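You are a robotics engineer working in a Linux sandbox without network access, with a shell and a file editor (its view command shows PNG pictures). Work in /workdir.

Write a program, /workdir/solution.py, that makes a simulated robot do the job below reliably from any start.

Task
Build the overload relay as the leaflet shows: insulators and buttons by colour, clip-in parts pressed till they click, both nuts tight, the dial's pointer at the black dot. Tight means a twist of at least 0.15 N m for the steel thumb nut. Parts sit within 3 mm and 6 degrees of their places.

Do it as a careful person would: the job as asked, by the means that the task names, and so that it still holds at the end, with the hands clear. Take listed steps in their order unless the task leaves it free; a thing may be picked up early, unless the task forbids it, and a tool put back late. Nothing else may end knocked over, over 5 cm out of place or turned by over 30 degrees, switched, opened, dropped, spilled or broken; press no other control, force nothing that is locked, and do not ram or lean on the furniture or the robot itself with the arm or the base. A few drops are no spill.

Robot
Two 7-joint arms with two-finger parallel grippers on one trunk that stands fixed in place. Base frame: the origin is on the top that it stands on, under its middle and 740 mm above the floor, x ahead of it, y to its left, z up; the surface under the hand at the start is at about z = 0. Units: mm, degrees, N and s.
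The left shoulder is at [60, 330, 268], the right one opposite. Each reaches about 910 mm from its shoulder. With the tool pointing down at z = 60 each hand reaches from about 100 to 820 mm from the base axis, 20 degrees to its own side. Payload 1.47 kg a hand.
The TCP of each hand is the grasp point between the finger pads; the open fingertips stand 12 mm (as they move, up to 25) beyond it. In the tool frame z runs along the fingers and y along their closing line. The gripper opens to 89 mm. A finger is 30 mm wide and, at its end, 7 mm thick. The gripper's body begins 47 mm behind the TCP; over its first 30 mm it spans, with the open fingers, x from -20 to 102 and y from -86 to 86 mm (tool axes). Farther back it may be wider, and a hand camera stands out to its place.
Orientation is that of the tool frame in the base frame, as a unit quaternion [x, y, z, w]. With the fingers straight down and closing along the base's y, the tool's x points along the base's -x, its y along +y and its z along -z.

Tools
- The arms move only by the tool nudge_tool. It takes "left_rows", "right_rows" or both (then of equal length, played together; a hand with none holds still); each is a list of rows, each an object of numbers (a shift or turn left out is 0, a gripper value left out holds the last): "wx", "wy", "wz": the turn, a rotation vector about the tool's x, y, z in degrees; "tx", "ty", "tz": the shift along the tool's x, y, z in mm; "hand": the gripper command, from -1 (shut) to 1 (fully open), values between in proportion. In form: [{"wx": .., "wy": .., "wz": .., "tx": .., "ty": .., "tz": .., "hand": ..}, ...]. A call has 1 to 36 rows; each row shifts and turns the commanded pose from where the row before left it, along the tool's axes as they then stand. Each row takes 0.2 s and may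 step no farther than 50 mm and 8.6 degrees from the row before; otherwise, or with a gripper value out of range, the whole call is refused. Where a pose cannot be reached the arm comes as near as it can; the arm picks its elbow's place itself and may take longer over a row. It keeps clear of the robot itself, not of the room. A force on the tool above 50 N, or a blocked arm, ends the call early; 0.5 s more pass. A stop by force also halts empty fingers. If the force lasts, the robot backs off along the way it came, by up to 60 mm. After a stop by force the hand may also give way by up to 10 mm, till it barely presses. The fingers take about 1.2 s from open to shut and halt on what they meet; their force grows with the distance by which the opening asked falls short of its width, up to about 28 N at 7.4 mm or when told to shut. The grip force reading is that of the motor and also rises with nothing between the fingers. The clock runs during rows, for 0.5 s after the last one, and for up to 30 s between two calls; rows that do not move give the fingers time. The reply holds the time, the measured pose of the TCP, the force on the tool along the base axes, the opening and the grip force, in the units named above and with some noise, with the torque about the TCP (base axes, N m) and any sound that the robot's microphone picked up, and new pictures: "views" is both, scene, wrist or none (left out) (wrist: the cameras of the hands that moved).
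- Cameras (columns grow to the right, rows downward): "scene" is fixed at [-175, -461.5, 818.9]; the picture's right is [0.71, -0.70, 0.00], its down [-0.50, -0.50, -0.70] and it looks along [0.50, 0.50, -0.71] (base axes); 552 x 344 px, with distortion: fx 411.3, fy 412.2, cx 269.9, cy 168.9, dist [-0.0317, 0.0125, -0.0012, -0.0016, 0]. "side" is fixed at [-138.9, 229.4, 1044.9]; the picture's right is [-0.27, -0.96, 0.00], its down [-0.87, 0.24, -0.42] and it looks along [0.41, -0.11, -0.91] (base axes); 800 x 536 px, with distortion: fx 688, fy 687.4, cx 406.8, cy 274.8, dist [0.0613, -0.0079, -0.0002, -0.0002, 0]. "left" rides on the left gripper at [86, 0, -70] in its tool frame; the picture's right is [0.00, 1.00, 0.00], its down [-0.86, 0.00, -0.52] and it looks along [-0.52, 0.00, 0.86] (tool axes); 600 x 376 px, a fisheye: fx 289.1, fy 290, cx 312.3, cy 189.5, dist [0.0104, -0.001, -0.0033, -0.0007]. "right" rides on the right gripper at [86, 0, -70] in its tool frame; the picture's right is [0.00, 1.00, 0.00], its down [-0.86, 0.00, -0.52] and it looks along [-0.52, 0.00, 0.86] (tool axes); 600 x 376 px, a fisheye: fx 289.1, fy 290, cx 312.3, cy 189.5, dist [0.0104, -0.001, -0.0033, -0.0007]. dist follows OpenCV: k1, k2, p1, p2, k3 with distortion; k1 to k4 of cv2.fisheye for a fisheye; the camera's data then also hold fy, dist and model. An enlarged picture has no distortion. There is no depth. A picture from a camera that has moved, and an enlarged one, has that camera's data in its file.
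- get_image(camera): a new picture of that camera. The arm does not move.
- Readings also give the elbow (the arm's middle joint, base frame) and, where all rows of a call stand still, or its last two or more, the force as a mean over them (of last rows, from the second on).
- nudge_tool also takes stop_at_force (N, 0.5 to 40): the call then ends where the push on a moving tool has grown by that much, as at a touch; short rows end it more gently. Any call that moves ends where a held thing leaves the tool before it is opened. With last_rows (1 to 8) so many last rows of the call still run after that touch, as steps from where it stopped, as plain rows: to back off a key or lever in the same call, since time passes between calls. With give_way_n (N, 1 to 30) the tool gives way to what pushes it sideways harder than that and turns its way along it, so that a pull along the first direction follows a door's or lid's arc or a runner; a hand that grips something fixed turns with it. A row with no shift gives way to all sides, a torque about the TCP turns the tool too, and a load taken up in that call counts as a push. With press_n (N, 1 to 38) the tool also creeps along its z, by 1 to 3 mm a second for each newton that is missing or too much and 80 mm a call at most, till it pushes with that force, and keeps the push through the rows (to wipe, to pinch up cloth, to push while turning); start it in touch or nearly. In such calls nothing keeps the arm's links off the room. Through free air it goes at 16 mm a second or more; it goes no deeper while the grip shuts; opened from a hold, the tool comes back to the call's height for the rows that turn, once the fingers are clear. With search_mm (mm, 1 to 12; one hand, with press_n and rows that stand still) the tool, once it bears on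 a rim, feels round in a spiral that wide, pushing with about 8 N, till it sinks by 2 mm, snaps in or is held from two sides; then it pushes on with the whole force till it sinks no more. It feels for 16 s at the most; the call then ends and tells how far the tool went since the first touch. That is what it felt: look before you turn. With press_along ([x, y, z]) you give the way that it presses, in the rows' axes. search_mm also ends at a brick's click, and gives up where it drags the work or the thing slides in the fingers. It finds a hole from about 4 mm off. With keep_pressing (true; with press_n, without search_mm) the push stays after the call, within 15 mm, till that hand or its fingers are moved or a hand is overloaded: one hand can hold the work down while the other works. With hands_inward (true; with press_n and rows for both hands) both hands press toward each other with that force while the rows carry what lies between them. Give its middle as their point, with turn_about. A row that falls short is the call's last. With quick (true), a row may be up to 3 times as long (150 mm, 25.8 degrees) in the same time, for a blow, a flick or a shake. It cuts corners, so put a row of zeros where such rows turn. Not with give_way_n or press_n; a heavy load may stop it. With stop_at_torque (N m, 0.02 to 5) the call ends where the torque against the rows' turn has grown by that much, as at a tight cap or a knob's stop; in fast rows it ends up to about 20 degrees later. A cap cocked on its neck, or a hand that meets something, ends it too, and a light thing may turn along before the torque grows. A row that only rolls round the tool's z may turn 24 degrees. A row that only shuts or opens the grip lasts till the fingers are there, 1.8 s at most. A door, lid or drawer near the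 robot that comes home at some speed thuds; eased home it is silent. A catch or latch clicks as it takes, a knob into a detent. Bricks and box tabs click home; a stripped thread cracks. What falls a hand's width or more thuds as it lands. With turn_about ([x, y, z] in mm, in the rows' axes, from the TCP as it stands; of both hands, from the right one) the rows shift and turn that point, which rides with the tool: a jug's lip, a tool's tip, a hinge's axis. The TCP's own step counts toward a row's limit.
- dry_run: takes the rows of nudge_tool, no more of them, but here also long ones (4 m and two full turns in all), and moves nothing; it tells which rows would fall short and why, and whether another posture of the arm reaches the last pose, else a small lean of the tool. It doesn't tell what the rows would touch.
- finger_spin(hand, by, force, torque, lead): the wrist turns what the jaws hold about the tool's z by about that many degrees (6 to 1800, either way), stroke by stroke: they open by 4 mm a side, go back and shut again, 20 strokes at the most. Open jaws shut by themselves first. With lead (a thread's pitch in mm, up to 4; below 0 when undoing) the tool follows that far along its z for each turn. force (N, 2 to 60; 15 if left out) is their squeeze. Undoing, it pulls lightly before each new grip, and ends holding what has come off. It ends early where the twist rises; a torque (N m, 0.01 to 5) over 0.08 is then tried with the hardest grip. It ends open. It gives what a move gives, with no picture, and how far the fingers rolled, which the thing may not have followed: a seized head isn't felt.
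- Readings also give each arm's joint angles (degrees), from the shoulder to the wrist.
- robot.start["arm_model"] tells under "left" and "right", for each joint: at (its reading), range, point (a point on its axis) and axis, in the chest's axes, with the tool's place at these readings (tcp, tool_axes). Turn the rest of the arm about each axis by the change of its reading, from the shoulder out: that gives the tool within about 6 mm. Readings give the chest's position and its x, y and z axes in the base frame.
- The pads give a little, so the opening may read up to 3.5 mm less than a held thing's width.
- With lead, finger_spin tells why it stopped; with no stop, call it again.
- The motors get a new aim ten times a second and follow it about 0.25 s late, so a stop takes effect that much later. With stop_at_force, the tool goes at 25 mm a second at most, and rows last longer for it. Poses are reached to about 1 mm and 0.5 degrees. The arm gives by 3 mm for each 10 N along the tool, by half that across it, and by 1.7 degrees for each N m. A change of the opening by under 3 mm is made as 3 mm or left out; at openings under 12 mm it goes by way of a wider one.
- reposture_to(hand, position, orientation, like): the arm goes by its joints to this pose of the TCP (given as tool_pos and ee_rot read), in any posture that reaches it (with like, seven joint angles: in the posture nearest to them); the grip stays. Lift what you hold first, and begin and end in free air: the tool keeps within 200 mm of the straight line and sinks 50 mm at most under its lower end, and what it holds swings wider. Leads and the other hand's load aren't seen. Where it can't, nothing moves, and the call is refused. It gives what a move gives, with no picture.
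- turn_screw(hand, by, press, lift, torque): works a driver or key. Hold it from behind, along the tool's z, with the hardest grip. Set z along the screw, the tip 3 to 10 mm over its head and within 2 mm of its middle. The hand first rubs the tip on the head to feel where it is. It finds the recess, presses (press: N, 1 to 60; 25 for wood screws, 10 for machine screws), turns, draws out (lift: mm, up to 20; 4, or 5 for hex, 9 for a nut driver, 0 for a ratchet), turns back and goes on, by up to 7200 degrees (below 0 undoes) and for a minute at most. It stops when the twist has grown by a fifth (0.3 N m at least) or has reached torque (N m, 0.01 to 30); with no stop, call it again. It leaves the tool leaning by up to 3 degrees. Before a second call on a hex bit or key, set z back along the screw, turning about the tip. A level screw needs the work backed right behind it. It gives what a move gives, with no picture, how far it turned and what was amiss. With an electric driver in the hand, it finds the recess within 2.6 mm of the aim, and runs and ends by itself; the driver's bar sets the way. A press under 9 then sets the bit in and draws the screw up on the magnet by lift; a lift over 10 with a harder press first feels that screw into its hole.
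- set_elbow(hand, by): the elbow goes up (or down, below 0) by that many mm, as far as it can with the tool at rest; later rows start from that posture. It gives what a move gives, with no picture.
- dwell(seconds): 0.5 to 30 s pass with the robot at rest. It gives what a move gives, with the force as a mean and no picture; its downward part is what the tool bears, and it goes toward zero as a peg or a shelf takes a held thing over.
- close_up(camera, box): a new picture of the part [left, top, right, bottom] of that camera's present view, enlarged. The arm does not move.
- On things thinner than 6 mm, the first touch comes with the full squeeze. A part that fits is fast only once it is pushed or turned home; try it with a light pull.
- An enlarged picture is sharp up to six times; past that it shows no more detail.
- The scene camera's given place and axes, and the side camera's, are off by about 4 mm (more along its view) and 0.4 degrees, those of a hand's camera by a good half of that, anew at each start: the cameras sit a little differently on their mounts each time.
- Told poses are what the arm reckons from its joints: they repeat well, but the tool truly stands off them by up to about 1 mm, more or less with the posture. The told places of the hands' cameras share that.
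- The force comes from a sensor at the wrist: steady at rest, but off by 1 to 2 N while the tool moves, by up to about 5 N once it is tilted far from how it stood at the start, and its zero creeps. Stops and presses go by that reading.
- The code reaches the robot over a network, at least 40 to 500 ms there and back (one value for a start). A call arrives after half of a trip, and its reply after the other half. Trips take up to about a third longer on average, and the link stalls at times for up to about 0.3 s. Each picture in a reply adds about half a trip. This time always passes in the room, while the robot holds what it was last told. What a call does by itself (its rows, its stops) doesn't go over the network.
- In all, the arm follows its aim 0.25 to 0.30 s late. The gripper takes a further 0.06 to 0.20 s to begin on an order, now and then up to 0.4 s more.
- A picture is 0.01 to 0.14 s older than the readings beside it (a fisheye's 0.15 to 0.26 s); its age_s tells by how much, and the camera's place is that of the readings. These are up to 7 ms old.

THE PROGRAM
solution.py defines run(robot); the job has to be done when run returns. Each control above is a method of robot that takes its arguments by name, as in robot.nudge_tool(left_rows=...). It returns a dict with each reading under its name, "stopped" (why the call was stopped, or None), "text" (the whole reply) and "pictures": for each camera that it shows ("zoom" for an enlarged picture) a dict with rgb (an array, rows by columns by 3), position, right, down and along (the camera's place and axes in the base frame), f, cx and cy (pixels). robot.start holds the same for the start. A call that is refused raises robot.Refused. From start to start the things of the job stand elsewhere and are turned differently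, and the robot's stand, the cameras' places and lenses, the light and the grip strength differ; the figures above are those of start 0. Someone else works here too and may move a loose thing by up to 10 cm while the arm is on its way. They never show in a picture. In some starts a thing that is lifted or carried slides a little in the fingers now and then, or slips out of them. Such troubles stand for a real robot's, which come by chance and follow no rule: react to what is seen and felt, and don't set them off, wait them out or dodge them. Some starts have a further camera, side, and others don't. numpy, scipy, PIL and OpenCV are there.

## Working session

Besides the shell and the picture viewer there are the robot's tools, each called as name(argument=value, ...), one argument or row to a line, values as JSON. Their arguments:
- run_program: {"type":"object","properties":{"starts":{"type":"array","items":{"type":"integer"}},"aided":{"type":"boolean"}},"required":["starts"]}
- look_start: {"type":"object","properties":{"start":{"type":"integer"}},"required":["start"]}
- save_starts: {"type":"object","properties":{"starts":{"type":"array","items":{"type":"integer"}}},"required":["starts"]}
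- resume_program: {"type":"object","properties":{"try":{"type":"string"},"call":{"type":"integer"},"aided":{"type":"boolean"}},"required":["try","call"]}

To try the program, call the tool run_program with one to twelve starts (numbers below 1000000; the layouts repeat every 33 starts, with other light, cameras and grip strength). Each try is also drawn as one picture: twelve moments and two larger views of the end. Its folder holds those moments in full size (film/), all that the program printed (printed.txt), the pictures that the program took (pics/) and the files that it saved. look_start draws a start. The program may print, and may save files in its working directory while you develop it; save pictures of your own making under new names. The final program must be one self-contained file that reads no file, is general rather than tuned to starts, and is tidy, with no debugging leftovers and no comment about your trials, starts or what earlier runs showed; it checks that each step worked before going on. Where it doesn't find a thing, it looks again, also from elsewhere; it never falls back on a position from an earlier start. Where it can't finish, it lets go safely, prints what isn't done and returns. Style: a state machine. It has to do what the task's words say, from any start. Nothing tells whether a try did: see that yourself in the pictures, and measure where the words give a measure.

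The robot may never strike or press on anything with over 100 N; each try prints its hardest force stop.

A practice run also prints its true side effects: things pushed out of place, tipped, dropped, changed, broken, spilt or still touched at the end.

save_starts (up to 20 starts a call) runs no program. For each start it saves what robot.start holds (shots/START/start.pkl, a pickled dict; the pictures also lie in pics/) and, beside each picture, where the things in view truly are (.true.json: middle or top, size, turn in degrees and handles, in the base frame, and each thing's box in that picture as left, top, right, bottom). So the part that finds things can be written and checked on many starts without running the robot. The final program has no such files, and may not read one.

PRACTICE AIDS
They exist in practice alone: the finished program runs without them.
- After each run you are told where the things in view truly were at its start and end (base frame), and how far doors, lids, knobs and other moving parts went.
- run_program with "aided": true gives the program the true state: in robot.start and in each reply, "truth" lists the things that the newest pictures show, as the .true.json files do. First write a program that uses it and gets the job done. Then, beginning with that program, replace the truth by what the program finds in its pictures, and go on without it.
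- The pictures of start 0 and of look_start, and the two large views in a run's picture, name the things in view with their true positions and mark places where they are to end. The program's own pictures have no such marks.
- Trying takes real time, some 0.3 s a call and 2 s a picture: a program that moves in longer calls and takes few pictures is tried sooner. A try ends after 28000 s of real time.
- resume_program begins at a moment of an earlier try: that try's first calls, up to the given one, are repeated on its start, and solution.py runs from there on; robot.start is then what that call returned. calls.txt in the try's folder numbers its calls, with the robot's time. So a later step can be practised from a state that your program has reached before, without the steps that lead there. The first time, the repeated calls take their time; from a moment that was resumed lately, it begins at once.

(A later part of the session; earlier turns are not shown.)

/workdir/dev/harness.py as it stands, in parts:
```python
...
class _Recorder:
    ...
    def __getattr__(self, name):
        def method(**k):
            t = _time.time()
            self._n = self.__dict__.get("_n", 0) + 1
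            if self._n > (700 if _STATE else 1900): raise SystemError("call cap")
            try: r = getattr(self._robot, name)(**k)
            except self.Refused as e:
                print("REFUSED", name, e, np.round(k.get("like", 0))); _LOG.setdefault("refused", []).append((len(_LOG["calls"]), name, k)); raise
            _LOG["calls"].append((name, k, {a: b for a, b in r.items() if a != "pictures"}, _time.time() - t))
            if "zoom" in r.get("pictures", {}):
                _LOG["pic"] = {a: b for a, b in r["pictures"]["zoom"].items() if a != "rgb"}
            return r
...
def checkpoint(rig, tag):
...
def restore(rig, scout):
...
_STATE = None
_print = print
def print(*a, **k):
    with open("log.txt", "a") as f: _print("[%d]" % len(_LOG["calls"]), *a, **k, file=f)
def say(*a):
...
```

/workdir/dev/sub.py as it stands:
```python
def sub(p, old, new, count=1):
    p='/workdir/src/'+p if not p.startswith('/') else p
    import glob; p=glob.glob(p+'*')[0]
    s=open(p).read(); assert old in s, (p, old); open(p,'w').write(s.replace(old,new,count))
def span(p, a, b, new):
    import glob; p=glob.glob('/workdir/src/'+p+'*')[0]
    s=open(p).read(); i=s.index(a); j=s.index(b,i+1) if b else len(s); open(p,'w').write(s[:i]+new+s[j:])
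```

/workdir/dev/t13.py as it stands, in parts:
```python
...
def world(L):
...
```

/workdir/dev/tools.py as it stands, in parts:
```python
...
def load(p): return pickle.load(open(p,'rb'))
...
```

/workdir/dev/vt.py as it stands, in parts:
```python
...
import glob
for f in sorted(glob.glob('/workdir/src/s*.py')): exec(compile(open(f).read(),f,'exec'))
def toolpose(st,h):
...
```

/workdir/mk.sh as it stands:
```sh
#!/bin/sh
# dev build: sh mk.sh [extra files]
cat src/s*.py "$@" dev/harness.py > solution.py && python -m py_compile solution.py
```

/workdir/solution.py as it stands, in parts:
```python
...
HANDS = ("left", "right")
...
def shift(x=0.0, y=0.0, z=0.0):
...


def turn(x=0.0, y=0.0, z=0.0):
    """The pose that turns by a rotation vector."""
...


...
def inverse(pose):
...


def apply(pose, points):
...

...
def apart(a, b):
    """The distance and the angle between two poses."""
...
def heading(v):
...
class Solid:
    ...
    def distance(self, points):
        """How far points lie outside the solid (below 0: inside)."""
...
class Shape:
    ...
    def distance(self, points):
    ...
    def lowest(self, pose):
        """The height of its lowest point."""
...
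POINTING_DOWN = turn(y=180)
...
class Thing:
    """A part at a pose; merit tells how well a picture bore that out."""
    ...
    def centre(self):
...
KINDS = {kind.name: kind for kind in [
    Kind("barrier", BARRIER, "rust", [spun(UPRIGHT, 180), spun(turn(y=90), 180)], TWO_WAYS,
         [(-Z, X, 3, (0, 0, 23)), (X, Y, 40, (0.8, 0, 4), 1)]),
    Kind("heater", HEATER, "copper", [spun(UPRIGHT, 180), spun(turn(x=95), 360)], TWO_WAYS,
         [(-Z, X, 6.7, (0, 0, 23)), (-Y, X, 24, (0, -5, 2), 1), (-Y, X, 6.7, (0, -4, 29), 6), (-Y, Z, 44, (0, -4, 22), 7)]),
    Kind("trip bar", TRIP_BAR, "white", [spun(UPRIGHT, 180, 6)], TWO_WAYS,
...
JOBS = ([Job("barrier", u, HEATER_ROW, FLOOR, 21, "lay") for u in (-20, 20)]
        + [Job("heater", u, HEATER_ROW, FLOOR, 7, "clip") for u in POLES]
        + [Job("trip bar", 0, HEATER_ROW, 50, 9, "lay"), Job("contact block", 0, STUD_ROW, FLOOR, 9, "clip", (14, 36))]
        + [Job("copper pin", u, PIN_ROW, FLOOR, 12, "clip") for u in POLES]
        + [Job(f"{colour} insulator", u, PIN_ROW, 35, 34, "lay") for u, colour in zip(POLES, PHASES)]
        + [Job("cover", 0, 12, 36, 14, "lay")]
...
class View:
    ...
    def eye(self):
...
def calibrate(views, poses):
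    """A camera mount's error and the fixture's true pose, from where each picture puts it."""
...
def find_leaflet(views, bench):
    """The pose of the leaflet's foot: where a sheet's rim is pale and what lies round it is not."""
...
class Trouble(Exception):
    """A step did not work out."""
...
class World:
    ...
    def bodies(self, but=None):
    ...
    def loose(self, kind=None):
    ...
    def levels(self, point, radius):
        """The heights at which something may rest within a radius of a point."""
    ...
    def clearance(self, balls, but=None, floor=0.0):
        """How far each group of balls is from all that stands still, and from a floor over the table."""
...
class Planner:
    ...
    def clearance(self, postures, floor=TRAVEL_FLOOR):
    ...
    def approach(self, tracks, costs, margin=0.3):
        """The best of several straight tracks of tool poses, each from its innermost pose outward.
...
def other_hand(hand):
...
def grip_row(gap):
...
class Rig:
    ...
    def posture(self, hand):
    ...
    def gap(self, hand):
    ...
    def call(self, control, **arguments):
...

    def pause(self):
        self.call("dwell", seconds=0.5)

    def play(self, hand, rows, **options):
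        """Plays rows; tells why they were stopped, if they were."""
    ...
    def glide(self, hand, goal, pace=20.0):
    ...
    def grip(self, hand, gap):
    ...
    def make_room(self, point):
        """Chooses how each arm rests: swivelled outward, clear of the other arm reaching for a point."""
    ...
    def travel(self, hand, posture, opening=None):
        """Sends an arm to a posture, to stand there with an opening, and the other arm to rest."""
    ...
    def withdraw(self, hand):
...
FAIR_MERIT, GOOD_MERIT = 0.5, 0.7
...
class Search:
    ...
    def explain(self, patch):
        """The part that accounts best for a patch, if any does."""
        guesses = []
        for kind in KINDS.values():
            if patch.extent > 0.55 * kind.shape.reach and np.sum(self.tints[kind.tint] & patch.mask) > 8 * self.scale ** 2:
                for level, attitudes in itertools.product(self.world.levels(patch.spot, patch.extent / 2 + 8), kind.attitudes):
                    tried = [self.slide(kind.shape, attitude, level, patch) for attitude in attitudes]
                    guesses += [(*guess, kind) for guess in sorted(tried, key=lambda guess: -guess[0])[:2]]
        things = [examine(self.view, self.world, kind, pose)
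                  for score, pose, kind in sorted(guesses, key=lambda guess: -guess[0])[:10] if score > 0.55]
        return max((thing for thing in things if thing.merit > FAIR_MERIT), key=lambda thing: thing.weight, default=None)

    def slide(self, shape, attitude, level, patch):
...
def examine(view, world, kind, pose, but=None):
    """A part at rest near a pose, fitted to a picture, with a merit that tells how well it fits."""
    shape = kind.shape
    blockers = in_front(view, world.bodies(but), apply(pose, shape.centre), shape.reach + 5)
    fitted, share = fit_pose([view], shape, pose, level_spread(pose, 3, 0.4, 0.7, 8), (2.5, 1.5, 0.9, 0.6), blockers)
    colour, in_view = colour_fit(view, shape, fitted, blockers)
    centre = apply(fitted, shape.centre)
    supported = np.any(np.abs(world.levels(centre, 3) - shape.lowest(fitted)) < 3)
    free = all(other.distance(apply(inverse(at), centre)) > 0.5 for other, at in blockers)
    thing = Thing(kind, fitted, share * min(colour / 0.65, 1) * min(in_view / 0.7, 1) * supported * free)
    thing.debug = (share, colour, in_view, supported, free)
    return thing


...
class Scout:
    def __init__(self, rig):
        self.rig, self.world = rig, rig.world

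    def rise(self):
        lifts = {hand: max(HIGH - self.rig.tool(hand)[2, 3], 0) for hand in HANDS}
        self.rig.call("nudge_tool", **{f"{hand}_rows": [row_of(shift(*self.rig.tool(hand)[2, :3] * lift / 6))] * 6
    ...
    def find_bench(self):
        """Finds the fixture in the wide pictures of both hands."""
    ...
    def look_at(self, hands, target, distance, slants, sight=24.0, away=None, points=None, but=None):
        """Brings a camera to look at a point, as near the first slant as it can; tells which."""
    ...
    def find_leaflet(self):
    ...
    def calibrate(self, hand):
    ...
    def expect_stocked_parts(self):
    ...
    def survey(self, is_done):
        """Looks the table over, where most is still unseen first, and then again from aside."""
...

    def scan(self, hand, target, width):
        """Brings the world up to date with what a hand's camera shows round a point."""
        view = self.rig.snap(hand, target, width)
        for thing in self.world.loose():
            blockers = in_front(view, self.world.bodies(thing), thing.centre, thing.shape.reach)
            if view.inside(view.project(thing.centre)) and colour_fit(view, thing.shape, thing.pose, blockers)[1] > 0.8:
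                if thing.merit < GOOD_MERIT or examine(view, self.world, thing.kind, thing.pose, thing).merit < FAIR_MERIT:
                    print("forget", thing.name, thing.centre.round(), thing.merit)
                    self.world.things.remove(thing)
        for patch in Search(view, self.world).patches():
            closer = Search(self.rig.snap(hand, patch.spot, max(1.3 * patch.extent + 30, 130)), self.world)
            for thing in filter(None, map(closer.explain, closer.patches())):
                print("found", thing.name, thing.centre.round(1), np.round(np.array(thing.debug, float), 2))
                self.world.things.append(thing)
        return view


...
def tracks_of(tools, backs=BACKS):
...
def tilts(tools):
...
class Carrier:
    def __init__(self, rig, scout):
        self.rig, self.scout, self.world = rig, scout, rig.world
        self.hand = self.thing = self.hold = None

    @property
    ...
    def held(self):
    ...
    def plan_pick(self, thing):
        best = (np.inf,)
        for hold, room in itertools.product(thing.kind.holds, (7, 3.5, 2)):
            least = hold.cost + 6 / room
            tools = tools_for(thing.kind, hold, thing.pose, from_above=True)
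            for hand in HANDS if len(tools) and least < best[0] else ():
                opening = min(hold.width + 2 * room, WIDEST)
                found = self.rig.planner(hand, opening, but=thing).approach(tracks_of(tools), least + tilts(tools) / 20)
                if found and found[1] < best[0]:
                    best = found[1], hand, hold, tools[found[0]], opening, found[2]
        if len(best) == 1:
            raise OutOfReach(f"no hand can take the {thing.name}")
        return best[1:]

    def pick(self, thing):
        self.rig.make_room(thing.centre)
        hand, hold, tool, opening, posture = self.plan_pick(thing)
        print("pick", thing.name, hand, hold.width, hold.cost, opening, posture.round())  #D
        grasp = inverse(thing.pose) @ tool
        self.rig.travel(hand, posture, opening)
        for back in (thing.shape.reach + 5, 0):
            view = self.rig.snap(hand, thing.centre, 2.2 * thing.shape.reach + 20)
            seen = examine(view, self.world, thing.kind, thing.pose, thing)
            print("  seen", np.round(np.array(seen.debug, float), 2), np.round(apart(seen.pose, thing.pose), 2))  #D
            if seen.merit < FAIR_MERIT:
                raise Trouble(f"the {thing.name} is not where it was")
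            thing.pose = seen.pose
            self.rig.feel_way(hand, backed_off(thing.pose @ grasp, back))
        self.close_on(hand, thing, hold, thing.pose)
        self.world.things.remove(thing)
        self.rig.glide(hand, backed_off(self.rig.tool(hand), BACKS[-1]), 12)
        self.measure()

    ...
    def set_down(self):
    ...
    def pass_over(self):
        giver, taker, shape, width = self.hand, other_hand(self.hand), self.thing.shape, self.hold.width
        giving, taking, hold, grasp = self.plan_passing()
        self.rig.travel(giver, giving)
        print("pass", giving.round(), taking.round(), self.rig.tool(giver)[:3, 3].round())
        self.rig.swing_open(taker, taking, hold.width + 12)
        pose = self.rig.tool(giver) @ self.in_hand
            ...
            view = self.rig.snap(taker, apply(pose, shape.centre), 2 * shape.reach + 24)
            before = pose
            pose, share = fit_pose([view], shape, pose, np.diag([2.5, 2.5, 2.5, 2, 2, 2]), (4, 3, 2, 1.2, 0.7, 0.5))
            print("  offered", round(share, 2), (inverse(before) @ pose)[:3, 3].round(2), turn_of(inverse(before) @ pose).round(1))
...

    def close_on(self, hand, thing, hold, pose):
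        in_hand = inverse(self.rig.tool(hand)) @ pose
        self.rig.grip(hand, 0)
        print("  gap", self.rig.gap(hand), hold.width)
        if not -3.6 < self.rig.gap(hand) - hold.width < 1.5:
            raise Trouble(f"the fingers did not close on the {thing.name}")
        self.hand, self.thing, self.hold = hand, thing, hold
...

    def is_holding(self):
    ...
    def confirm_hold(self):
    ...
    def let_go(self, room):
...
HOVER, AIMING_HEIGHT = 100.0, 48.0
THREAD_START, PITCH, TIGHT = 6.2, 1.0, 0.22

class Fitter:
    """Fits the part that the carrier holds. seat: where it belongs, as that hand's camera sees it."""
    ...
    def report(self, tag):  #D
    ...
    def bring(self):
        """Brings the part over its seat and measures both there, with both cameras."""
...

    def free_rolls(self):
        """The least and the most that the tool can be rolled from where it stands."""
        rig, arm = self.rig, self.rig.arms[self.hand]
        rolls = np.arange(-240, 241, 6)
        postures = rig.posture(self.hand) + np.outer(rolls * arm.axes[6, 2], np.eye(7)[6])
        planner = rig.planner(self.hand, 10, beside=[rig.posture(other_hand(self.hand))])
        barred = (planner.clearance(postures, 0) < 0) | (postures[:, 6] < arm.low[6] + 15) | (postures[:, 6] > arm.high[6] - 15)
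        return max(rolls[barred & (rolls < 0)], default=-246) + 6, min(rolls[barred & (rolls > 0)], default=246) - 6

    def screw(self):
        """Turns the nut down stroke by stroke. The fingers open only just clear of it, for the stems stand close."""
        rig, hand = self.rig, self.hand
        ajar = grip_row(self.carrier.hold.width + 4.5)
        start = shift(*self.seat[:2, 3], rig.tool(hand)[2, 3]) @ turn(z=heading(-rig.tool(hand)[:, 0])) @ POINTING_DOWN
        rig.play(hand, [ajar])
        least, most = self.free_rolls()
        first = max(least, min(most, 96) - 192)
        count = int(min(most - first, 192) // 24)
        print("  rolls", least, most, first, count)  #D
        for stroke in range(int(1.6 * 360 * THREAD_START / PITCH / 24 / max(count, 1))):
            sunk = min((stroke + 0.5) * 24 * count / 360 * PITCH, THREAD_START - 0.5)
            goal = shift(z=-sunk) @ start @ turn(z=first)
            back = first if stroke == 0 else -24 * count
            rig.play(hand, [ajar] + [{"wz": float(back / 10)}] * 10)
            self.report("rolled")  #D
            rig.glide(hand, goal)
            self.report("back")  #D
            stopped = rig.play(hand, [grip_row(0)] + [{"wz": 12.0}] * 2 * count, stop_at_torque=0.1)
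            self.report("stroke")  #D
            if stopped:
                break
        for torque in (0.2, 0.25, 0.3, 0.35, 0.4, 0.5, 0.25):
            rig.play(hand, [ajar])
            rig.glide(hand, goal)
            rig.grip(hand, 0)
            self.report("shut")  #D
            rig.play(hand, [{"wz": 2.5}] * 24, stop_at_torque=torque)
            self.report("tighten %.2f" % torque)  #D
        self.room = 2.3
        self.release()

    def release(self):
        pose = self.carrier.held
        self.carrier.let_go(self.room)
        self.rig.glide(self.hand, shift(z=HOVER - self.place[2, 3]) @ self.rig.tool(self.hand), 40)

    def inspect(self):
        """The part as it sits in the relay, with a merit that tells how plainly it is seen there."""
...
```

```bash
cd /workdir && (sed -n '/corrected/,$p' runs/026_start1/log.txt | cut -c1-130 | head -20; tail -26 runs/026_start1/log.txt | cut -c1-150); python - <<'E'
import pickle
L=pickle.load(open('/workdir/runs/026_start1/log.pkl','rb'))
print([c[2].get('truth') for c in L['calls'][-1:]])
E
```

```text
[737]     corrected [ 0.3  0.5 13.3] [  0.2  -1.  -59.9] [-1. -0. -1.] -0.002 gap 21.7  
[738]     touch [-0.6  0.6  6.6] [  0.   -1.2 -59.9] [ 0.  0. -0.] -0.011 gap 21.7 stopped in row 4 (right hand): the force on the
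[739]     press 5 {'give_way_n': 2} [-0.7  0.6  6.6] [ -0.1  -1.1 -59.8] [-2. -1.  6.] -0.02 gap 21.7  
[740]   rolls -174 138 -96 8
[741]     rolled [0.1 0.3 3.8] [-1.2 -0.9 36.1] [-0.  0. -0.] -0.023 gap 25.6  
[742]     back [-0.8 -0.3  6.2] [ 0.2  0.2 36.6] [-0.  0. -1.] -0.01 gap 25.6  
[743]     stroke [-0.6 -0.2  5.7] [  -0.2    0.5 -155.5] [-0. -1. -0.] 0.01 gap 22.0  
[744]     rolled [-0.6  0.3  6.4] [ 0.3  0.2 36.7] [-0.  0. -0.] -0.01 gap 26.0  
[745]     back [-0.3 -0.   5.4] [ 0.3  0.2 36. ] [-0. -0. -0.] -0.01 gap 26.0  
[746]     stroke [-0.3 -0.9  5.1] [  -0.2    0.1 -156.2] [ 0.  2. -1.] -0.03 gap 21.7  
[747]     rolled [-0.5 -0.5  6.6] [-0.   0.1 36. ] [-0.  0. -1.] -0.0 gap 25.6  
[748]     back [ 0.1 -0.4  4.1] [ 0.1 -0.  36. ] [-0.  0. -0.] -0.01 gap 25.6  
[749]     stroke [-0.   0.   4.1] [  -0.5    0.3 -155.8] [-0.  3. -0.] 0.01 gap 21.3  
[750]     rolled [ 0.5 -0.   4. ] [ 0.4  0.2 36.3] [-0. -0. -0.] -0.02 gap 26.4  
[751]     back [-0.5 -0.   5. ] [ 0.2 -0.  36.1] [-1.  0. -1.] -0.01 gap 26.4  
[752]     stroke [0.  0.1 4.5] [   0.2    0.1 -155.8] [-0.  0. -0.] -0.03 gap 22.0  
[753]     rolled [-0.3  0.2  4.8] [ 0.1 -0.  36.1] [-0.  0. -0.] -0.02 gap 26.0  
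[754]     back [1.1 0.1 4.7] [ 0.1 -0.  36.1] [-1.  0. -0.] -0.01 gap 26.0  
[755]     stroke [-0.9 -0.1  4.4] [  -0.4    0.2 -155.8] [-1.  3. -0.] 0.01 gap 21.7  
[756]     rolled [ 0.5 -0.7  4.2] [ 0.1  0.2 36.5] [-0.  0. -0.] -0.01 gap 25.6  
[769]     back [0.1 0.1 2.1] [ 0.2 -0.  35.7] [-0.  0. -0.] -0.01 gap 26.4  
[770]     stroke [-0.4  0.1  1.5] [  -0.1    0.2 -156.3] [-0.  3. -0.] 0.01 gap 22.0  
[771]     rolled [0.4 0.1 1.6] [ 0.2 -0.  36. ] [-0.  0. -0.] -0.01 gap 26.0  
[772]     back [-0.3 -0.2  1.6] [ 0.1 -0.  35.7] [-1.  0. -0.] -0.01 gap 26.0  
[773]     stroke [ 0.2 -0.   0.9] [  -0.4    0.2 -155.9] [-1.  0. -0.] -0.03 gap 21.7  
[774]     rolled [-0.2  0.1  1.1] [-0.1  0.2 36.3] [-0.  0. -1.] -0.01 gap 25.6  
[775]     back [0.3 0.4 1.3] [ 0.2 -0.  36.1] [-1. -0. -0.] -0.03 gap 25.6  
[776]     stroke [-0.1 -0.3  1.2] [  0.3   0.1 -11.6] [-1.  1. -0.] -0.06 gap 20.7 stopped in row 7 (right hand): the torque grew by the amount asked;
[779]     shut [-0.2 -0.3  0.8] [ 0.2 -0.  36.2] [-0.  1.  0.] 0.0 gap 22.0  
[780]     tighten 0.20 [-0.5 -0.5  0.7] [ 0.3 -0.1 19.3] [-1.  1. -0.] -0.12 gap 20.7 stopped in row 8 (right hand): the torque grew by the amount ask
[783]     shut [-0.2 -0.1  0.6] [ 0.3 -0.1 36. ] [-0. -0. -0.] -0.01 gap 22.0  
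[784]     tighten 0.25 [-0.5  0.   0.6] [ 0.1  0.  14. ] [-1.  0.  0.] -0.16 gap 20.7 stopped in row 10 (right hand): the torque grew by the amount as
[787]     shut [-0.1  0.4  1.6] [ 0.1 -0.  36.5] [-1.  0.  2.] -0.0 gap 22.0  
[788]     tighten 0.30 [-0.2  0.3  1.5] [ 0.1 -0.1  8.6] [-1.  0.  0.] -0.1 gap 21.3 stopped in row 12 (right hand): the torque grew by the amount ask
[791]     shut [-0.1  0.2  1.1] [ 0.2 -0.  36.5] [-0.  0.  0.] 0.01 gap 21.7  
[792]     tighten 0.35 [-0.3  0.3  1. ] [0.4 0.  4.6] [-0.  0. -0.] -0.01 gap 21.3 stopped in row 14 (right hand): the torque grew by the amount asked
[795]     shut [-0.1  0.2  0.9] [ 0.2 -0.  36.5] [-2. -1. -0.] 0.02 gap 21.7  
[796]     tighten 0.40 [-0.8  0.6  0.9] [  0.3   0.1 -23.6] [-0. -0.  0.] 0.01 gap 21.3  
[799]     shut [0.3 0.3 1.2] [ 0.1  0.2 36.2] [-0.  1. -0.] 0.02 gap 21.7  
[800]     tighten 0.50 [ 0.1 -0.1  1. ] [  0.    0.4 -23.6] [-0.  0. -0.] 0.041 gap 21.7  
[803]     shut [-0.1 -0.4  1.6] [-0.1  0.2 36.5] [0. 1. 0.] -0.03 gap 21.7  
[804]     tighten 0.25 [-0.1 -0.3  1.6] [-0.1  0.2 35.4] [0. 0. 0.] 0.06 gap 21.7 stopped in row 3 (right hand): the torque grew by the amount asked; 
[808]   fixture left 0.82 [-0.59  0.48 -0.87] [-0.12  0.25 -0.01]
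[809]   fixture right 0.86 [-0.35 -0.35  0.37] [ 0.1  -0.03  0.01]
[811]   seated 0.76 [0.79 0.61 0.18] [ 2.6 -1.3  0.8]
[811] real 314 s, cpu 3 s, calls 811, pictures 12
[[{'name': 'red insulator', 'centre': [263.0, -34.0, 41.0], 'size': [13.0, 12.0, 24.0], 'yaw': 90.0, 'tilt': 0, 'foot_top_z': [29.0, 53.0]}, {'name': 'yellow insulator', 'centre': [265.0, -75.0, 41.0], 'size': [13.0, 12.0, 24.0], 'yaw': 93.0, 'tilt': 0, 'foot_top_z': [29.0, 53.0]}, {'name': 'blue insulator', 'centre': [266.0, -115.0, 41.0], 'size': [13.0, 12.0, 24.0], 'yaw': 67.0, 'tilt': 0, 'foot_top_z': [29.0, 53.0]}, {'name': 'grey relay cover', 'centre': [320.0, -72.0, 49.0], 'size': [132.0, 84.0, 39.0], 'yaw': -88.0, 'tilt': 0, 'foot_top_z': [29.0, 68.0]}, {'name': 'copper pin', 'centre': [263.0, -34.0, 36.0], 'size': [13.0, 13.0, 54.0], 'yaw': 107.0, 'tilt': 0, 'foot_top_z': [9.0, 63.0]}, {'name': 'copper pin', 'centre': [265.0, -74.0, 36.0], 'size': [13.0, 13.0, 54.0], 'yaw': 107.0, 'tilt': 0, 'foot_top_z': [9.0, 63.0]}, {'name': 'copper pin', 'centre': [266.0, -114.0, 36.0], 'size': [13.0, 13.0, 54.0], 'yaw': 16.0, 'tilt': 0, 'foot_top_z': [9.0, 63.0]}, {'name': 'grey contact block', 'centre': [342.0, -74.0, 38.0], 'size': [76.0, 24.0, 59.0], 'yaw': -88.0, 'tilt': 0, 'foot_top_z': [9.0, 68.0]}, {'name': 'steel thumb nut', 'centre': [191.0, -475.0, 0.0], 'size': [22.0, 21.0, 12.0], 'yaw': -131.0, 'tilt': 0, 'foot_top_z': [-7.0, 6.0]}, {'name': 'steel thumb nut', 'centre': [340.0, -17.0, 65.0], 'size': [22.0, 21.0, 12.0], 'yaw': -153.0, 'tilt': 0, 'foot_top_z': [58.0, 71.0]}, {'name': 'red button cap', 'centre': [433.0, -47.0, 0.0], 'size': [15.0, 14.0, 13.0], 'yaw': 23.0, 'tilt': 0, 'foot_top_z': [-7.0, 6.0]}, {'name': 'blue button cap', 'centre': [173.0, -233.0, 0.0], 'size': [15.0, 14.0, 13.0],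 'yaw': 179.0, 'tilt': 0, 'foot_top_z': [-7.0, 6.0]}, {'name': 'white dial', 'centre': [290.0, -458.0, 0.0], 'size': [23.0, 22.0, 13.0], 'yaw': 122.0, 'tilt': 0, 'foot_top_z': [-7.0, 6.0]}, {'name': 'black relay housing', 'centre': [308.0, -73.0, 36.0], 'size': [132.0, 108.0, 65.0], 'yaw': -88.0, 'tilt': 0, 'foot_top_z': [3.0, 68.0]}, {'name': 'leaflet', 'centre': [595.0, -65.0, 126.0], 'size': [420.0, 193.0, 265.0], 'yaw': -87.0, 'tilt': 0, 'foot_top_z': [-7.0, 259.0]}]]
```

```bash
cd /workdir
PYTHONPATH=dev python - <<'E'
from sub import *
span('sc','    def free_rolls(self):','    def release(self)','''    def free_rolls(self):
        """The least and the most that the tool can be rolled from where it stands."""
        rig, arm = self.rig, self.rig.arms[self.hand]
        rolls = np.arange(-240, 241, 6)
        postures = rig.posture(self.hand) + np.outer(rolls * arm.axes[6, 2], np.eye(7)[6])
        planner = rig.planner(self.hand, 12, beside=[rig.posture(other_hand(self.hand))])
        barred = (planner.clearance(postures, 0) < -1) | (postures[:, 6] < arm.low[6] + 15) | (postures[:, 6] > arm.high[6] - 15)
        return max(rolls[barred & (rolls < 0)], default=-246) + 6, min(rolls[barred & (rolls > 0)], default=246) - 6

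    def stroke(self, begin, wrist, rows, torque):
        """Takes a new grip on the nut and turns it; tells whether the twist rose to a torque.

        The fingers open only just clear of the nut, for the stems and the label stand close.
        """
        rig, hand = self.rig, self.hand
        back = (wrist - rig.posture(hand)[6]) * rig.arms[hand].axes[6, 2]
        rig.play(hand, [grip_row(self.carrier.hold.width + 2 * NUT_ROOM)] + [{"wz": float(back / 11)}] * 11)
        rig.glide(hand, begin)
        rig.grip(hand, 0)
        self.carrier.confirm_hold()
        stopped = rig.play(hand, rows, stop_at_torque=torque)
        self.report("stroke %.2f" % torque)  #D
        return "torque" in (stopped or "")

    def screw(self):
        """Runs the nut down stroke by stroke, then tightens it as hard as the grip allows."""
        rig, hand, tool = self.rig, self.hand, self.rig.tool(self.hand)
        least, most = self.free_rolls()
        first = max(least, min(most, 96) - 192)
        sweep = max(min(most - first, 192) // 12, 4) * 12
        print("  rolls", least, most, first, sweep)  #D
        wrist = rig.posture(hand)[6] + first * rig.arms[hand].axes[6, 2]
        start = shift(*self.seat[:2, 3], tool[2, 3]) @ turn(z=heading(-tool[:, 0])) @ POINTING_DOWN @ turn(z=first)
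        for turns in np.arange(0.3, 1.7 * THREAD_START / PITCH, sweep / 360):
            begin = shift(z=-min(turns * PITCH, THREAD_START - 0.5)) @ start
            if self.stroke(begin, wrist, [{"wz": 12.0}] * (sweep // 12), SNUG):
                break
        is_tight = any(self.stroke(begin, wrist, [{"wz": min(sweep / 36, 3.0)}] * 36, torque) for torque in TIGHTENINGS)
        self.room = NUT_ROOM
        self.release()
        if not is_tight:
            raise Trouble(f"the {self.name} did not get tight")

''')
sub('sc','THREAD_START, PITCH, TIGHT = 6.2, 1.0, 0.22','THREAD_START, PITCH, NUT_ROOM = 6.2, 1.0, 2.3\nSNUG, TIGHTENINGS = 0.1, (0.3, 0.3, 0.24, 0.24, 0.19, 0.19)')
sub('sc','        pose = self.carrier.held\n        self.carrier.let_go','        self.carrier.let_go')
sub('s9','''        return max((thing for thing in things if thing.merit > FAIR_MERIT), key=lambda thing: thing.weight, default=None)
''','''        return max(filter(self.is_credible, things), key=lambda thing: thing.weight, default=None)

    def is_credible(self, thing):
        supported = np.any(np.abs(self.world.levels(thing.centre, 3) - thing.shape.lowest(thing.pose)) < 3)
        return thing.merit > FAIR_MERIT and supported and all(
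            shape.distance(apply(inverse(pose), thing.centre)) > 0.5 for shape, pose in self.world.bodies())
''')
span('s9','    centre = apply(fitted, shape.centre)\n    supported',None,'''    examine.debug = share, colour, in_view  #D
    return Thing(kind, fitted, share * min(colour / 0.65, 1) * min(in_view / 0.7, 1))


''')
sub('sa','''                print("found", thing.name, thing.centre.round(1), np.round(np.array(thing.debug, float), 2))''','''                print("found", thing.name, thing.centre.round(1), round(thing.merit, 2))  #D''')
sub('sb','np.round(np.array(seen.debug, float), 2)','np.round(examine.debug, 2)')
import re,glob
for f in glob.glob('/workdir/src/s*.py'):
    s=open(f).read()
    s=re.sub(r'(?m)^(\s*print\(.*\))$',r'\1  #D',s).replace('            before = pose\n','            before = pose  #D\n')
    open(f,'w').write(s)
sub('sa','''    def scan(self, hand''','''    def look_again(self, place, is_done):
        """Looks round a place where something has changed, from above and then from aside."""
        target = np.array([*place[:2], self.world.bench[2, 3] + 15])
        points = target + [(x, y, 0) for x in range(-90, 91, 45) for y in range(-90, 91, 45)]
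        self.rig.make_room(target)
        for slants in ((0, 12, 24, 36), (36, 24, 48)):
            with contextlib.suppress(OutOfReach):
                self.scan(self.look_at(HANDS, target, 360, slants, 20.0, points=points), target, 380)
            if is_done():
                return

    def scan(self, hand''')
sub('sb','''        self.rig, self.scout, self.world = rig, scout, rig.world
        self.hand = self.thing = self.hold = None
''','''        self.rig, self.world = rig, rig.world
        self.hand = self.thing = self.hold = None
        self.failed_picks = {hand: [] for hand in HANDS}
''')
sub('sb','def __init__(self, rig, scout):','def __init__(self, rig):')
sub('sb','''                found = self.rig.planner(hand, opening, but=thing).approach(tracks_of(tools), least + tilts(tools) / 20)
''','''                failures = [sum(max(apart(tool, failed)) < 10 for failed in self.failed_picks[hand]) for tool in tools]
                costs = least + tilts(tools) / 20 + 5 * np.array(failures)
                found = self.rig.planner(hand, opening, but=thing).approach(tracks_of(tools), costs)
''')
sub('sb','''        self.rig.travel(hand, posture, opening)
''','''        self.failed_picks[hand].append(tool)
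        self.rig.travel(hand, posture, opening)
''')
sub('sb','''        self.world.things.remove(thing)
''','''        self.failed_picks[hand].pop()
        self.world.things.remove(thing)
''')
sub('sb','''        in_hand = inverse(self.rig.tool(hand)) @ pose
''','''        in_hand, opening = inverse(self.rig.tool(hand)) @ pose, self.rig.gap(hand)
''')
sub('sb','''        if not -3.6 < self.rig.gap(hand) - hold.width < 1.5:
''','''        if not max(hold.width - 3.6, 0.4 * hold.width) < self.rig.gap(hand) < hold.width + 1.5:
            self.rig.grip(hand, opening)
''')
E
cat > src/sd_main.py <<'E'
# ---------------------------------------------------------------------------------------
# The state machine
# ---------------------------------------------------------------------------------------

MOST_SETBACKS = 10


class State(enum.Enum):
    LOOK_ROUND, CHOOSE, SEARCH, PICK, REGRIP, AIM, INSERT, FASTEN, CHECK, RECOVER, FINISH, DONE = range(12)


class Builder:
    """Each state is a method that does its step and gives the next state; any trouble leads to RECOVER."""

    def __init__(self, robot):
        self.rig = Rig(robot)
        self.world, self.scout, self.carrier = self.rig.world, Scout(self.rig), Carrier(self.rig)
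        self.jobs = list(JOBS)
        self.thing = self.fitter = self.last_place = None
        self.is_oriented, self.setbacks = False, 0

    def run(self, state=State.LOOK_ROUND):
        while state is not State.DONE:
            try:
                state = getattr(self, state.name.lower())()
            except Trouble as trouble:
                print(f"{state.name}: {trouble}")
                print("   text:", self.rig.reading["stopped"], self.rig.reading.get("heard"))  #D
                self.setbacks += 1
                state = State.RECOVER if self.setbacks <= MOST_SETBACKS else State.FINISH

    def candidates(self):
        return self.world.loose(self.jobs[0].kind)

    def is_all_found(self):
        return all(sum(thing.merit > GOOD_MERIT for thing in self.world.loose(kind)) >= sum(job.kind is kind for job in self.jobs)
                   for kind in KINDS.values())

    def look_round(self):
        self.scout.rise()
        self.scout.find_bench()
        hand = self.scout.find_leaflet()
        self.scout.calibrate(hand)
        self.scout.calibrate(other_hand(hand))
        self.scout.expect_stocked_parts()
        self.is_oriented = True
        self.scout.survey(self.is_all_found)
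        return State.CHOOSE

    def choose(self):
        if not self.jobs:
            return State.FINISH
        checkpoint(self.rig, len(JOBS) - len(self.jobs))  #D
        if not self.candidates():
            return State.SEARCH
        self.thing = max(self.candidates(), key=lambda thing: thing.merit)
        return State.PICK

    def search(self):
        if self.last_place is not None:
            self.scout.look_again(self.last_place, self.candidates)
        self.last_place = None
        self.scout.survey(self.candidates)
        if not self.candidates():
            self.setbacks += 3
            raise Trouble(f"no {self.jobs[0].kind.name} is to be seen")
        return State.CHOOSE

    def pick(self):
        self.last_place = self.thing.centre
        self.carrier.pick(self.thing)
        return State.REGRIP

    def regrip(self):
        """Changes the hold on the part, by way of the other hand or the table, till it serves to fit it."""
        with contextlib.suppress(OutOfReach):
            if self.carrier.hold.is_for_fitting:
                self.fitter = Fitter(self.rig, self.carrier, self.jobs[0])
                return State.AIM
            if self.carrier.hold.pointing @ Z > -0.5:
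                self.carrier.pass_over()
                return State.REGRIP
        self.setbacks += 1
        if self.setbacks > MOST_SETBACKS:
            return State.FINISH
        self.carrier.set_down()
        return State.PICK

    def aim(self):
        self.fitter.bring()
        return State.INSERT

    def insert(self):
        self.fitter.insert()
        return State.FASTEN

    def fasten(self):
        {"lay": self.fitter.release, "clip": self.fitter.clip, "screw": self.fitter.screw}[self.jobs[0].fastening]()
        return State.CHECK

    def check(self):
        thing = self.fitter.inspect()
        self.last_place = thing.centre
        if not thing.is_fitted:
            raise Trouble(f"the {thing.name} does not sit in its place")
        self.world.things.append(thing)
        self.jobs.pop(0)
        self.last_place, self.setbacks = None, 0
        return State.CHOOSE

    def recover(self):
        """Finds out whether the part is still held, and gets the hands into free air."""
        carrier = self.carrier
        self.rig.pause(1.5)
        if not self.is_oriented:
            return State.LOOK_ROUND
        if carrier.hand is not None and not carrier.is_holding():
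            self.last_place = carrier.held[:3, 3]
            carrier.let_go(0)
        for hand in sorted(HANDS, key=lambda hand: hand == carrier.hand):
            self.rig.withdraw(hand)
        if carrier.is_holding():
            return State.REGRIP
        if self.thing in self.world.things:
            self.world.things.remove(self.thing)
        return State.SEARCH

    def finish(self):
        """Puts down what is held, clears the hands and tells what is not done."""
        with contextlib.suppress(Trouble):
            if self.carrier.is_holding():
                self.carrier.set_down()
        for hand in HANDS:
            with contextlib.suppress(Trouble):
                self.rig.travel(hand, self.rig.rests[hand])
        print("Not done: " + ", ".join(job.kind.name for job in self.jobs) if self.jobs else "The relay is built.")
        return State.DONE


def run(robot):
    Builder(robot).run()
E
PYTHONPATH=dev python - <<'E'
from sub import *
sub('s8','''    def pause(self):
        self.call("dwell", seconds=0.5)''','''    def pause(self, seconds=0.5):
        self.call("dwell", seconds=seconds)''')
sub('/workdir/dev/harness.py','(700 if _STATE else 1900)','2400')
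sub('/workdir/dev/harness.py','''    with open("log.txt", "a") as f:''','''    if str(a[0]).startswith(("Not done", "The relay")): _print(str(a[0])[:60])
    with open("log.txt", "a") as f:''')
E
cat > dev/e6.py <<'E'


def run(robot):
    B = Builder(robot)
    if not _STATE: return B.run()
    first = restore(B.rig, B.scout)
    B.jobs = B.jobs[first:]; B.is_oriented = True
    if _STATE.get("count"):
        choose = B.choose
        B.choose = lambda: State.DONE if len(JOBS) - len(B.jobs) >= first + _STATE["count"] else choose()
    B.run(State.CHOOSE)
E
cat > resume.py <<'E'
# python resume.py RUNDIR CALL [JOBS] : appends the checkpoint of that call to solution.py
import pickle,sys,base64
L=pickle.load(open('runs/'+sys.argv[1]+'/log.pkl','rb')); c=int(sys.argv[2])
open('solution.py','a').write('\nimport base64\n_STATE=dict(_pickle.loads(base64.b64decode(%r)),call=%d,count=%d)\n'%(base64.b64encode(L['points'][c]),c,int((sys.argv+[0])[3])))
E
cat > sum.sh <<'E'
#!/bin/sh
# sh sum.sh RUNNUMBER : troubles and outcome per start
for d in runs/$1_*; do echo "== $d"; grep -E "^\[[0-9]+\] ([A-Z_]+: |Not done|The relay|real |CHECKPOINT)|Error" $d/log.txt | awk '/CHECKPOINT/{j=$3;next}{print "j" j, $0}' | cut -c1-120 | head -${2:-14}; done
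E
sh mk.sh dev/e6.py
```

```text
(no output)
```

run_program(
  starts=[2,5,10,13,16,17],
)

```text
start 2: the program ran to its end; ended at 1827 s after 1045 calls; force stops 0; side effects: none; picture: runs/027_start2/film.png
truly, at the start (base frame, mm): red insulator middle [151.0, -250.0, 2.0], turned -121.0 degrees; yellow insulator middle [491.0, -302.0, 2.0], turned -69.0 degrees; blue insulator middle [425.0, -209.0, 2.0], turned -106.0 degrees; red phase barrier middle [404.0, 221.0, 15.0], turned -87.0 degrees; red phase barrier middle [407.0, 177.0, 15.0], turned -87.0 degrees; white trip bar middle [210.0, 80.0, -6.0], turned 135.0 degrees; grey relay cover middle [179.0, -480.0, 10.0], turned 40.0 degrees; bimetal heater middle [155.0, -111.0, -1.0], turned -130.0 degrees; copper pin middle [310.0, -248.0, 25.0], turned -87.0 degrees; bimetal heater middle [323.0, 205.0, -1.0], turned 100.0 degrees; copper pin middle [313.0, -292.0, 25.0], turned -87.0 degrees; bimetal heater middle [285.0, 82.0, -1.0], turned 170.0 degrees; copper pin middle [315.0, -336.0, 25.0], turned -87.0 degrees; grey contact block middle [431.0, 64.0, 2.0], turned 165.0 degrees; steel thumb nut middle [400.0, -387.0, -4.0], turned -50.0 degrees; steel thumb nut middle [431.0, -446.0, -4.0], turned -93.0 degrees
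truly, at the end (base frame, mm): red insulator middle [295.0, -58.0, 37.0], turned 171.0 degrees; yellow insulator middle [297.0, -98.0, 37.0], turned -16.0 degrees; blue insulator middle [299.0, -138.0, 37.0], turned 97.0 degrees; red phase barrier middle [332.0, -76.0, 22.0], turned 93.0 degrees; red phase barrier middle [335.0, -116.0, 22.0], turned 94.0 degrees; white trip bar middle [333.0, -96.0, 44.0], turned 93.0 degrees; grey relay cover middle [352.0, -95.0, 45.0], turned -87.0 degrees; bimetal heater middle [331.0, -56.0, 27.0], turned -87.0 degrees; copper pin middle [295.0, -58.0, 32.0], turned 152.0 degrees; bimetal heater middle [333.0, -96.0, 27.0], turned -87.0 degrees; copper pin middle [297.0, -98.0, 32.0], turned 122.0 degrees; bimetal heater middle [336.0, -136.0, 27.0], turned 93.0 degrees; copper pin middle [299.0, -138.0, 32.0], turned 18.0 degrees; grey contact block middle [374.0, -95.0, 35.0], turned -87.0 degrees; steel thumb nut middle [377.0, -148.0, 61.0], turned -18.0 degrees; steel thumb nut middle [371.0, -38.0, 61.0], turned -24.0 degrees
The relay is built.

start 5: the program ran to its end; ended at 1895 s after 1266 calls; force stops 0; side effects: none; picture: runs/027_start5/film.png
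truly, at the start (base frame, mm): red insulator middle [268.0, -161.0, 17.0], turned -180.0 degrees; yellow insulator middle [371.0, -181.0, 9.0], turned -33.0 degrees; blue insulator middle [183.0, -35.0, 9.0], turned 89.0 degrees; red phase barrier middle [353.0, 353.0, 22.0], turned -83.0 degrees; red phase barrier middle [358.0, 310.0, 22.0], turned -83.0 degrees; white trip bar middle [455.0, -33.0, 1.0], turned 110.0 degrees; grey relay cover middle [483.0, -249.0, 17.0], turned -43.0 degrees; bimetal heater middle [145.0, -65.0, 6.0], turned 177.0 degrees; copper pin middle [290.0, -121.0, 32.0], turned -83.0 degrees; bimetal heater middle [315.0, 222.0, 6.0], turned 175.0 degrees; copper pin middle [295.0, -164.0, 32.0], turned -83.0 degrees; bimetal heater middle [230.0, 294.0, 6.0], turned 64.0 degrees; copper pin middle [301.0, -208.0, 32.0], turned -83.0 degrees; grey contact block middle [414.0, 157.0, 9.0], turned 42.0 degrees; steel thumb nut middle [159.0, -190.0, 4.0], turned -19.0 degrees; steel thumb nut middle [340.0, -354.0, 4.0], turned 14.0 degrees
truly, at the end (base frame, mm): red insulator middle [262.0, 69.0, 44.0], turned -129.0 degrees; yellow insulator middle [267.0, 29.0, 44.0], turned 21.0 degrees; blue insulator middle [272.0, -11.0, 44.0], turned 152.0 degrees; red phase barrier middle [301.0, 53.0, 29.0], turned -83.0 degrees; red phase barrier middle [306.0, 13.0, 29.0], turned 97.0 degrees; white trip bar middle [303.0, 32.0, 51.0], turned 97.0 degrees; grey relay cover middle [322.0, 35.0, 53.0], turned -83.0 degrees; bimetal heater middle [298.0, 73.0, 34.0], turned 97.0 degrees; copper pin middle [262.0, 69.0, 39.0], turned -160.0 degrees; bimetal heater middle [308.0, -7.0, 34.0], turned 97.0 degrees; copper pin middle [267.0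, 29.0, 39.0], turned 142.0 degrees; bimetal heater middle [303.0, 33.0, 34.0], turned -83.0 degrees; copper pin middle [272.0, -11.0, 39.0], turned 156.0 degrees; grey contact block middle [343.0, 36.0, 42.0], turned -83.0 degrees; steel thumb nut middle [337.0, 93.0, 69.0], turned 22.0 degrees; steel thumb nut middle [350.0, -17.0, 69.0], turned -92.0 degrees
The relay is built.

start 10: the program ran to its end; ended at 256 s after 173 calls; force stops 0; side effects: ol heater0 is still touched; picture: runs/027_start10/film.png
truly, at the start (base frame, mm): red insulator middle [363.0, -64.0, 8.0], turned -124.0 degrees; yellow insulator middle [348.0, -99.0, 8.0], turned -60.0 degrees; blue insulator middle [225.0, 44.0, 2.0], turned 4.0 degrees; red phase barrier middle [355.0, 482.0, 21.0], turned -86.0 degrees; red phase barrier middle [359.0, 438.0, 21.0], turned -86.0 degrees; white trip bar middle [145.0, 235.0, 0.0], turned -51.0 degrees; grey relay cover middle [444.0, -15.0, 16.0], turned 107.0 degrees; bimetal heater middle [335.0, 356.0, 5.0], turned -53.0 degrees; copper pin middle [272.0, 11.0, 31.0], turned -86.0 degrees; bimetal heater middle [163.0, 121.0, 5.0], turned -54.0 degrees; copper pin middle [275.0, -33.0, 31.0], turned -86.0 degrees; bimetal heater middle [56.0, 173.0, 5.0], turned 44.0 degrees; copper pin middle [278.0, -77.0, 31.0], turned -86.0 degrees; grey contact block middle [144.0, 459.0, 8.0], turned -138.0 degrees; steel thumb nut middle [427.0, -155.0, 3.0], turned -172.0 degrees; steel thumb nut middle [380.0, -252.0, 3.0], turned 146.0 degrees
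truly, at the end (base frame, mm): red insulator middle [363.0, -64.0, 8.0], turned -124.0 degrees; yellow insulator middle [348.0, -99.0, 8.0], turned -60.0 degrees; blue insulator middle [225.0, 44.0, 2.0], turned 4.0 degrees; red phase barrier middle [290.0, 184.0, 28.0], turned -85.0 degrees; red phase barrier middle [293.0, 144.0, 28.0], turned -86.0 degrees; white trip bar middle [145.0, 235.0, 0.0], turned -51.0 degrees; grey relay cover middle [444.0, -15.0, 16.0], turned 107.0 degrees; bimetal heater middle [161.0, 2.0, 179.0], turned 3.0 degrees; copper pin middle [272.0, 11.0, 31.0], turned -86.0 degrees; bimetal heater middle [163.0, 121.0, 5.0], turned -54.0 degrees; copper pin middle [275.0, -33.0, 31.0], turned -86.0 degrees; bimetal heater middle [56.0, 173.0, 5.0], turned 44.0 degrees; copper pin middle [278.0, -77.0, 31.0], turned -86.0 degrees; grey contact block middle [144.0, 459.0, 8.0], turned -138.0 degrees; steel thumb nut middle [427.0, -155.0, 3.0], turned -172.0 degrees; steel thumb nut middle [380.0, -252.0, 3.0], turned 146.0 degrees
Not done: heater, heater, heater, trip bar, contact block, c

start 13: the program ran to its end; ended at 2221 s after 1189 calls; force stops 0; side effects: none; picture: runs/027_start13/film.png
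truly, at the start (base frame, mm): red insulator middle [410.0, 74.0, 4.0], turned -146.0 degrees; yellow insulator middle [254.0, -142.0, 12.0], turned 43.0 degrees; blue insulator middle [317.0, -35.0, 4.0], turned -125.0 degrees; red phase barrier middle [366.0, 439.0, 17.0], turned -86.0 degrees; red phase barrier middle [369.0, 395.0, 17.0], turned -86.0 degrees; white trip bar middle [72.0, 190.0, -4.0], turned -159.0 degrees; grey relay cover middle [394.0, -66.0, 11.0], turned -88.0 degrees; bimetal heater middle [424.0, 393.0, 1.0], turned -123.0 degrees; copper pin middle [282.0, -32.0, 27.0], turned -86.0 degrees; bimetal heater middle [315.0, 328.0, 1.0], turned 89.0 degrees; copper pin middle [285.0, -76.0, 27.0], turned -86.0 degrees; bimetal heater middle [190.0, 379.0, 1.0], turned -96.0 degrees; copper pin middle [289.0, -120.0, 27.0], turned -86.0 degrees; grey contact block middle [121.0, 100.0, 4.0], turned 156.0 degrees; steel thumb nut middle [91.0, -177.0, -2.0], turned -70.0 degrees; steel thumb nut middle [285.0, -252.0, -2.0], turned 4.0 degrees
truly, at the end (base frame, mm): red insulator middle [262.0, 157.0, 39.0], turned -98.0 degrees; yellow insulator middle [265.0, 118.0, 39.0], turned 66.0 degrees; blue insulator middle [268.0, 78.0, 39.0], turned -49.0 degrees; red phase barrier middle [300.0, 140.0, 24.0], turned -85.0 degrees; red phase barrier middle [303.0, 100.0, 24.0], turned -86.0 degrees; white trip bar middle [301.0, 121.0, 46.0], turned 94.0 degrees; grey relay cover middle [319.0, 120.0, 47.0], turned -85.0 degrees; bimetal heater middle [304.0, 80.0, 29.0], turned 94.0 degrees; copper pin middle [262.0, 157.0, 34.0], turned 22.0 degrees; bimetal heater middle [298.0, 160.0, 29.0], turned -86.0 degrees; copper pin middle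 [265.0, 117.0, 34.0], turned 166.0 degrees; bimetal heater middle [301.0, 120.0, 29.0], turned 94.0 degrees; copper pin middle [268.0, 77.0, 34.0], turned 76.0 degrees; grey contact block middle [342.0, 121.0, 37.0], turned -86.0 degrees; steel thumb nut middle [91.0, -177.0, -2.0], turned -70.0 degrees; steel thumb nut middle [285.0, -252.0, -2.0], turned 4.0 degrees
Not done: cover, thumb nut, thumb nut, red button, blue butt

start 16: the program ran to its end; ended at 1446 s after 912 calls; force stops 0; side effects: none; picture: runs/027_start16/film.png
truly, at the start (base frame, mm): red insulator middle [163.0, -266.0, 8.0], turned 7.0 degrees; yellow insulator middle [234.0, -406.0, 8.0], turned 19.0 degrees; blue insulator middle [199.0, -101.0, 8.0], turned 52.0 degrees; red phase barrier middle [422.0, 199.0, 21.0], turned -95.0 degrees; red phase barrier middle [418.0, 155.0, 21.0], turned -95.0 degrees; white trip bar middle [120.0, -86.0, 0.0], turned 121.0 degrees; grey relay cover middle [470.0, -403.0, 16.0], turned -130.0 degrees; bimetal heater middle [129.0, 144.0, 5.0], turned 22.0 degrees; copper pin middle [265.0, -253.0, 31.0], turned -95.0 degrees; bimetal heater middle [219.0, -27.0, 5.0], turned 68.0 degrees; copper pin middle [261.0, -296.0, 31.0], turned -95.0 degrees; bimetal heater middle [271.0, 67.0, 5.0], turned -8.0 degrees; copper pin middle [258.0, -340.0, 31.0], turned -95.0 degrees; grey contact block middle [449.0, -52.0, 8.0], turned -84.0 degrees; steel thumb nut middle [305.0, -367.0, 2.0], turned -101.0 degrees; steel thumb nut middle [318.0, -323.0, 2.0], turned -102.0 degrees
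truly, at the end (base frame, mm): red insulator middle [163.0, -266.0, 8.0], turned 7.0 degrees; yellow insulator middle [234.0, -406.0, 8.0], turned 19.0 degrees; blue insulator middle [199.0, -101.0, 8.0], turned 52.0 degrees; red phase barrier middle [321.0, -83.0, 34.0], turned 82.0 degrees; red phase barrier middle [316.0, -123.0, 34.0], turned 83.0 degrees; white trip bar middle [318.0, -104.0, 56.0], turned -98.0 degrees; grey relay cover middle [470.0, -403.0, 16.0], turned -130.0 degrees; bimetal heater middle [323.0, -63.0, 39.0], turned -97.0 degrees; copper pin middle [265.0, -253.0, 31.0], turned -95.0 degrees; bimetal heater middle [318.0, -103.0, 39.0], turned -97.0 degrees; copper pin middle [261.0, -296.0, 31.0], turned -95.0 degrees; bimetal heater middle [313.0, -143.0, 39.0], turned 83.0 degrees; copper pin middle [258.0, -340.0, 31.0], turned -95.0 degrees; grey contact block middle [358.0, -110.0, 47.0], turned -97.0 degrees; steel thumb nut middle [305.0, -367.0, 2.0], turned -101.0 degrees; steel thumb nut middle [318.0, -323.0, 2.0], turned -102.0 degrees
Not done: contact block, copper pin, copper pin, copper pin,

start 17: the program ran to its end; ended at 367 s after 245 calls; force stops 0; side effects: ol heater1 is still touched; picture: runs/027_start17/film.png
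truly, at the start (base frame, mm): red insulator middle [146.0, -249.0, 5.0], turned -81.0 degrees; yellow insulator middle [289.0, -291.0, 13.0], turned -130.0 degrees; blue insulator middle [170.0, -130.0, 5.0], turned 92.0 degrees; red phase barrier middle [373.0, 295.0, 18.0], turned -84.0 degrees; red phase barrier middle [378.0, 251.0, 18.0], turned -84.0 degrees; white trip bar middle [313.0, 418.0, -3.0], turned 0.0 degrees; grey relay cover middle [449.0, -261.0, 12.0], turned 169.0 degrees; bimetal heater middle [234.0, 343.0, 2.0], turned 25.0 degrees; copper pin middle [306.0, -179.0, 28.0], turned -84.0 degrees; bimetal heater middle [360.0, 121.0, 2.0], turned -99.0 degrees; copper pin middle [311.0, -223.0, 28.0], turned -84.0 degrees; bimetal heater middle [187.0, -55.0, 2.0], turned -20.0 degrees; copper pin middle [316.0, -266.0, 28.0], turned -84.0 degrees; grey contact block middle [183.0, 45.0, 5.0], turned 168.0 degrees; steel thumb nut middle [272.0, -367.0, -1.0], turned -9.0 degrees; steel thumb nut middle [366.0, -382.0, -1.0], turned 83.0 degrees
truly, at the end (base frame, mm): red insulator middle [146.0, -249.0, 5.0], turned -81.0 degrees; yellow insulator middle [289.0, -291.0, 13.0], turned -130.0 degrees; blue insulator middle [170.0, -130.0, 5.0], turned 92.0 degrees; red phase barrier middle [318.0, -6.0, 25.0], turned 96.0 degrees; red phase barrier middle [323.0, -46.0, 25.0], turned 96.0 degrees; white trip bar middle [313.0, 418.0, -3.0], turned 0.0 degrees; grey relay cover middle [449.0, -261.0, 12.0], turned 169.0 degrees; bimetal heater middle [315.0, 14.0, 30.0], turned -84.0 degrees; copper pin middle [306.0, -179.0, 28.0], turned -84.0 degrees; bimetal heater middle [150.0, 521.0, 328.0], turned 155.0 degrees; copper pin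 middle [311.0, -223.0, 28.0], turned -84.0 degrees; bimetal heater middle [187.0, -55.0, 2.0], turned -20.0 degrees; copper pin middle [316.0, -266.0, 28.0], turned -84.0 degrees; grey contact block middle [183.0, 45.0, 5.0], turned 168.0 degrees; steel thumb nut middle [272.0, -367.0, -1.0], turned -9.0 degrees; steel thumb nut middle [366.0, -382.0, -1.0], turned 83.0 degrees
Not done: heater, heater, trip bar, contact block, copper pi
```

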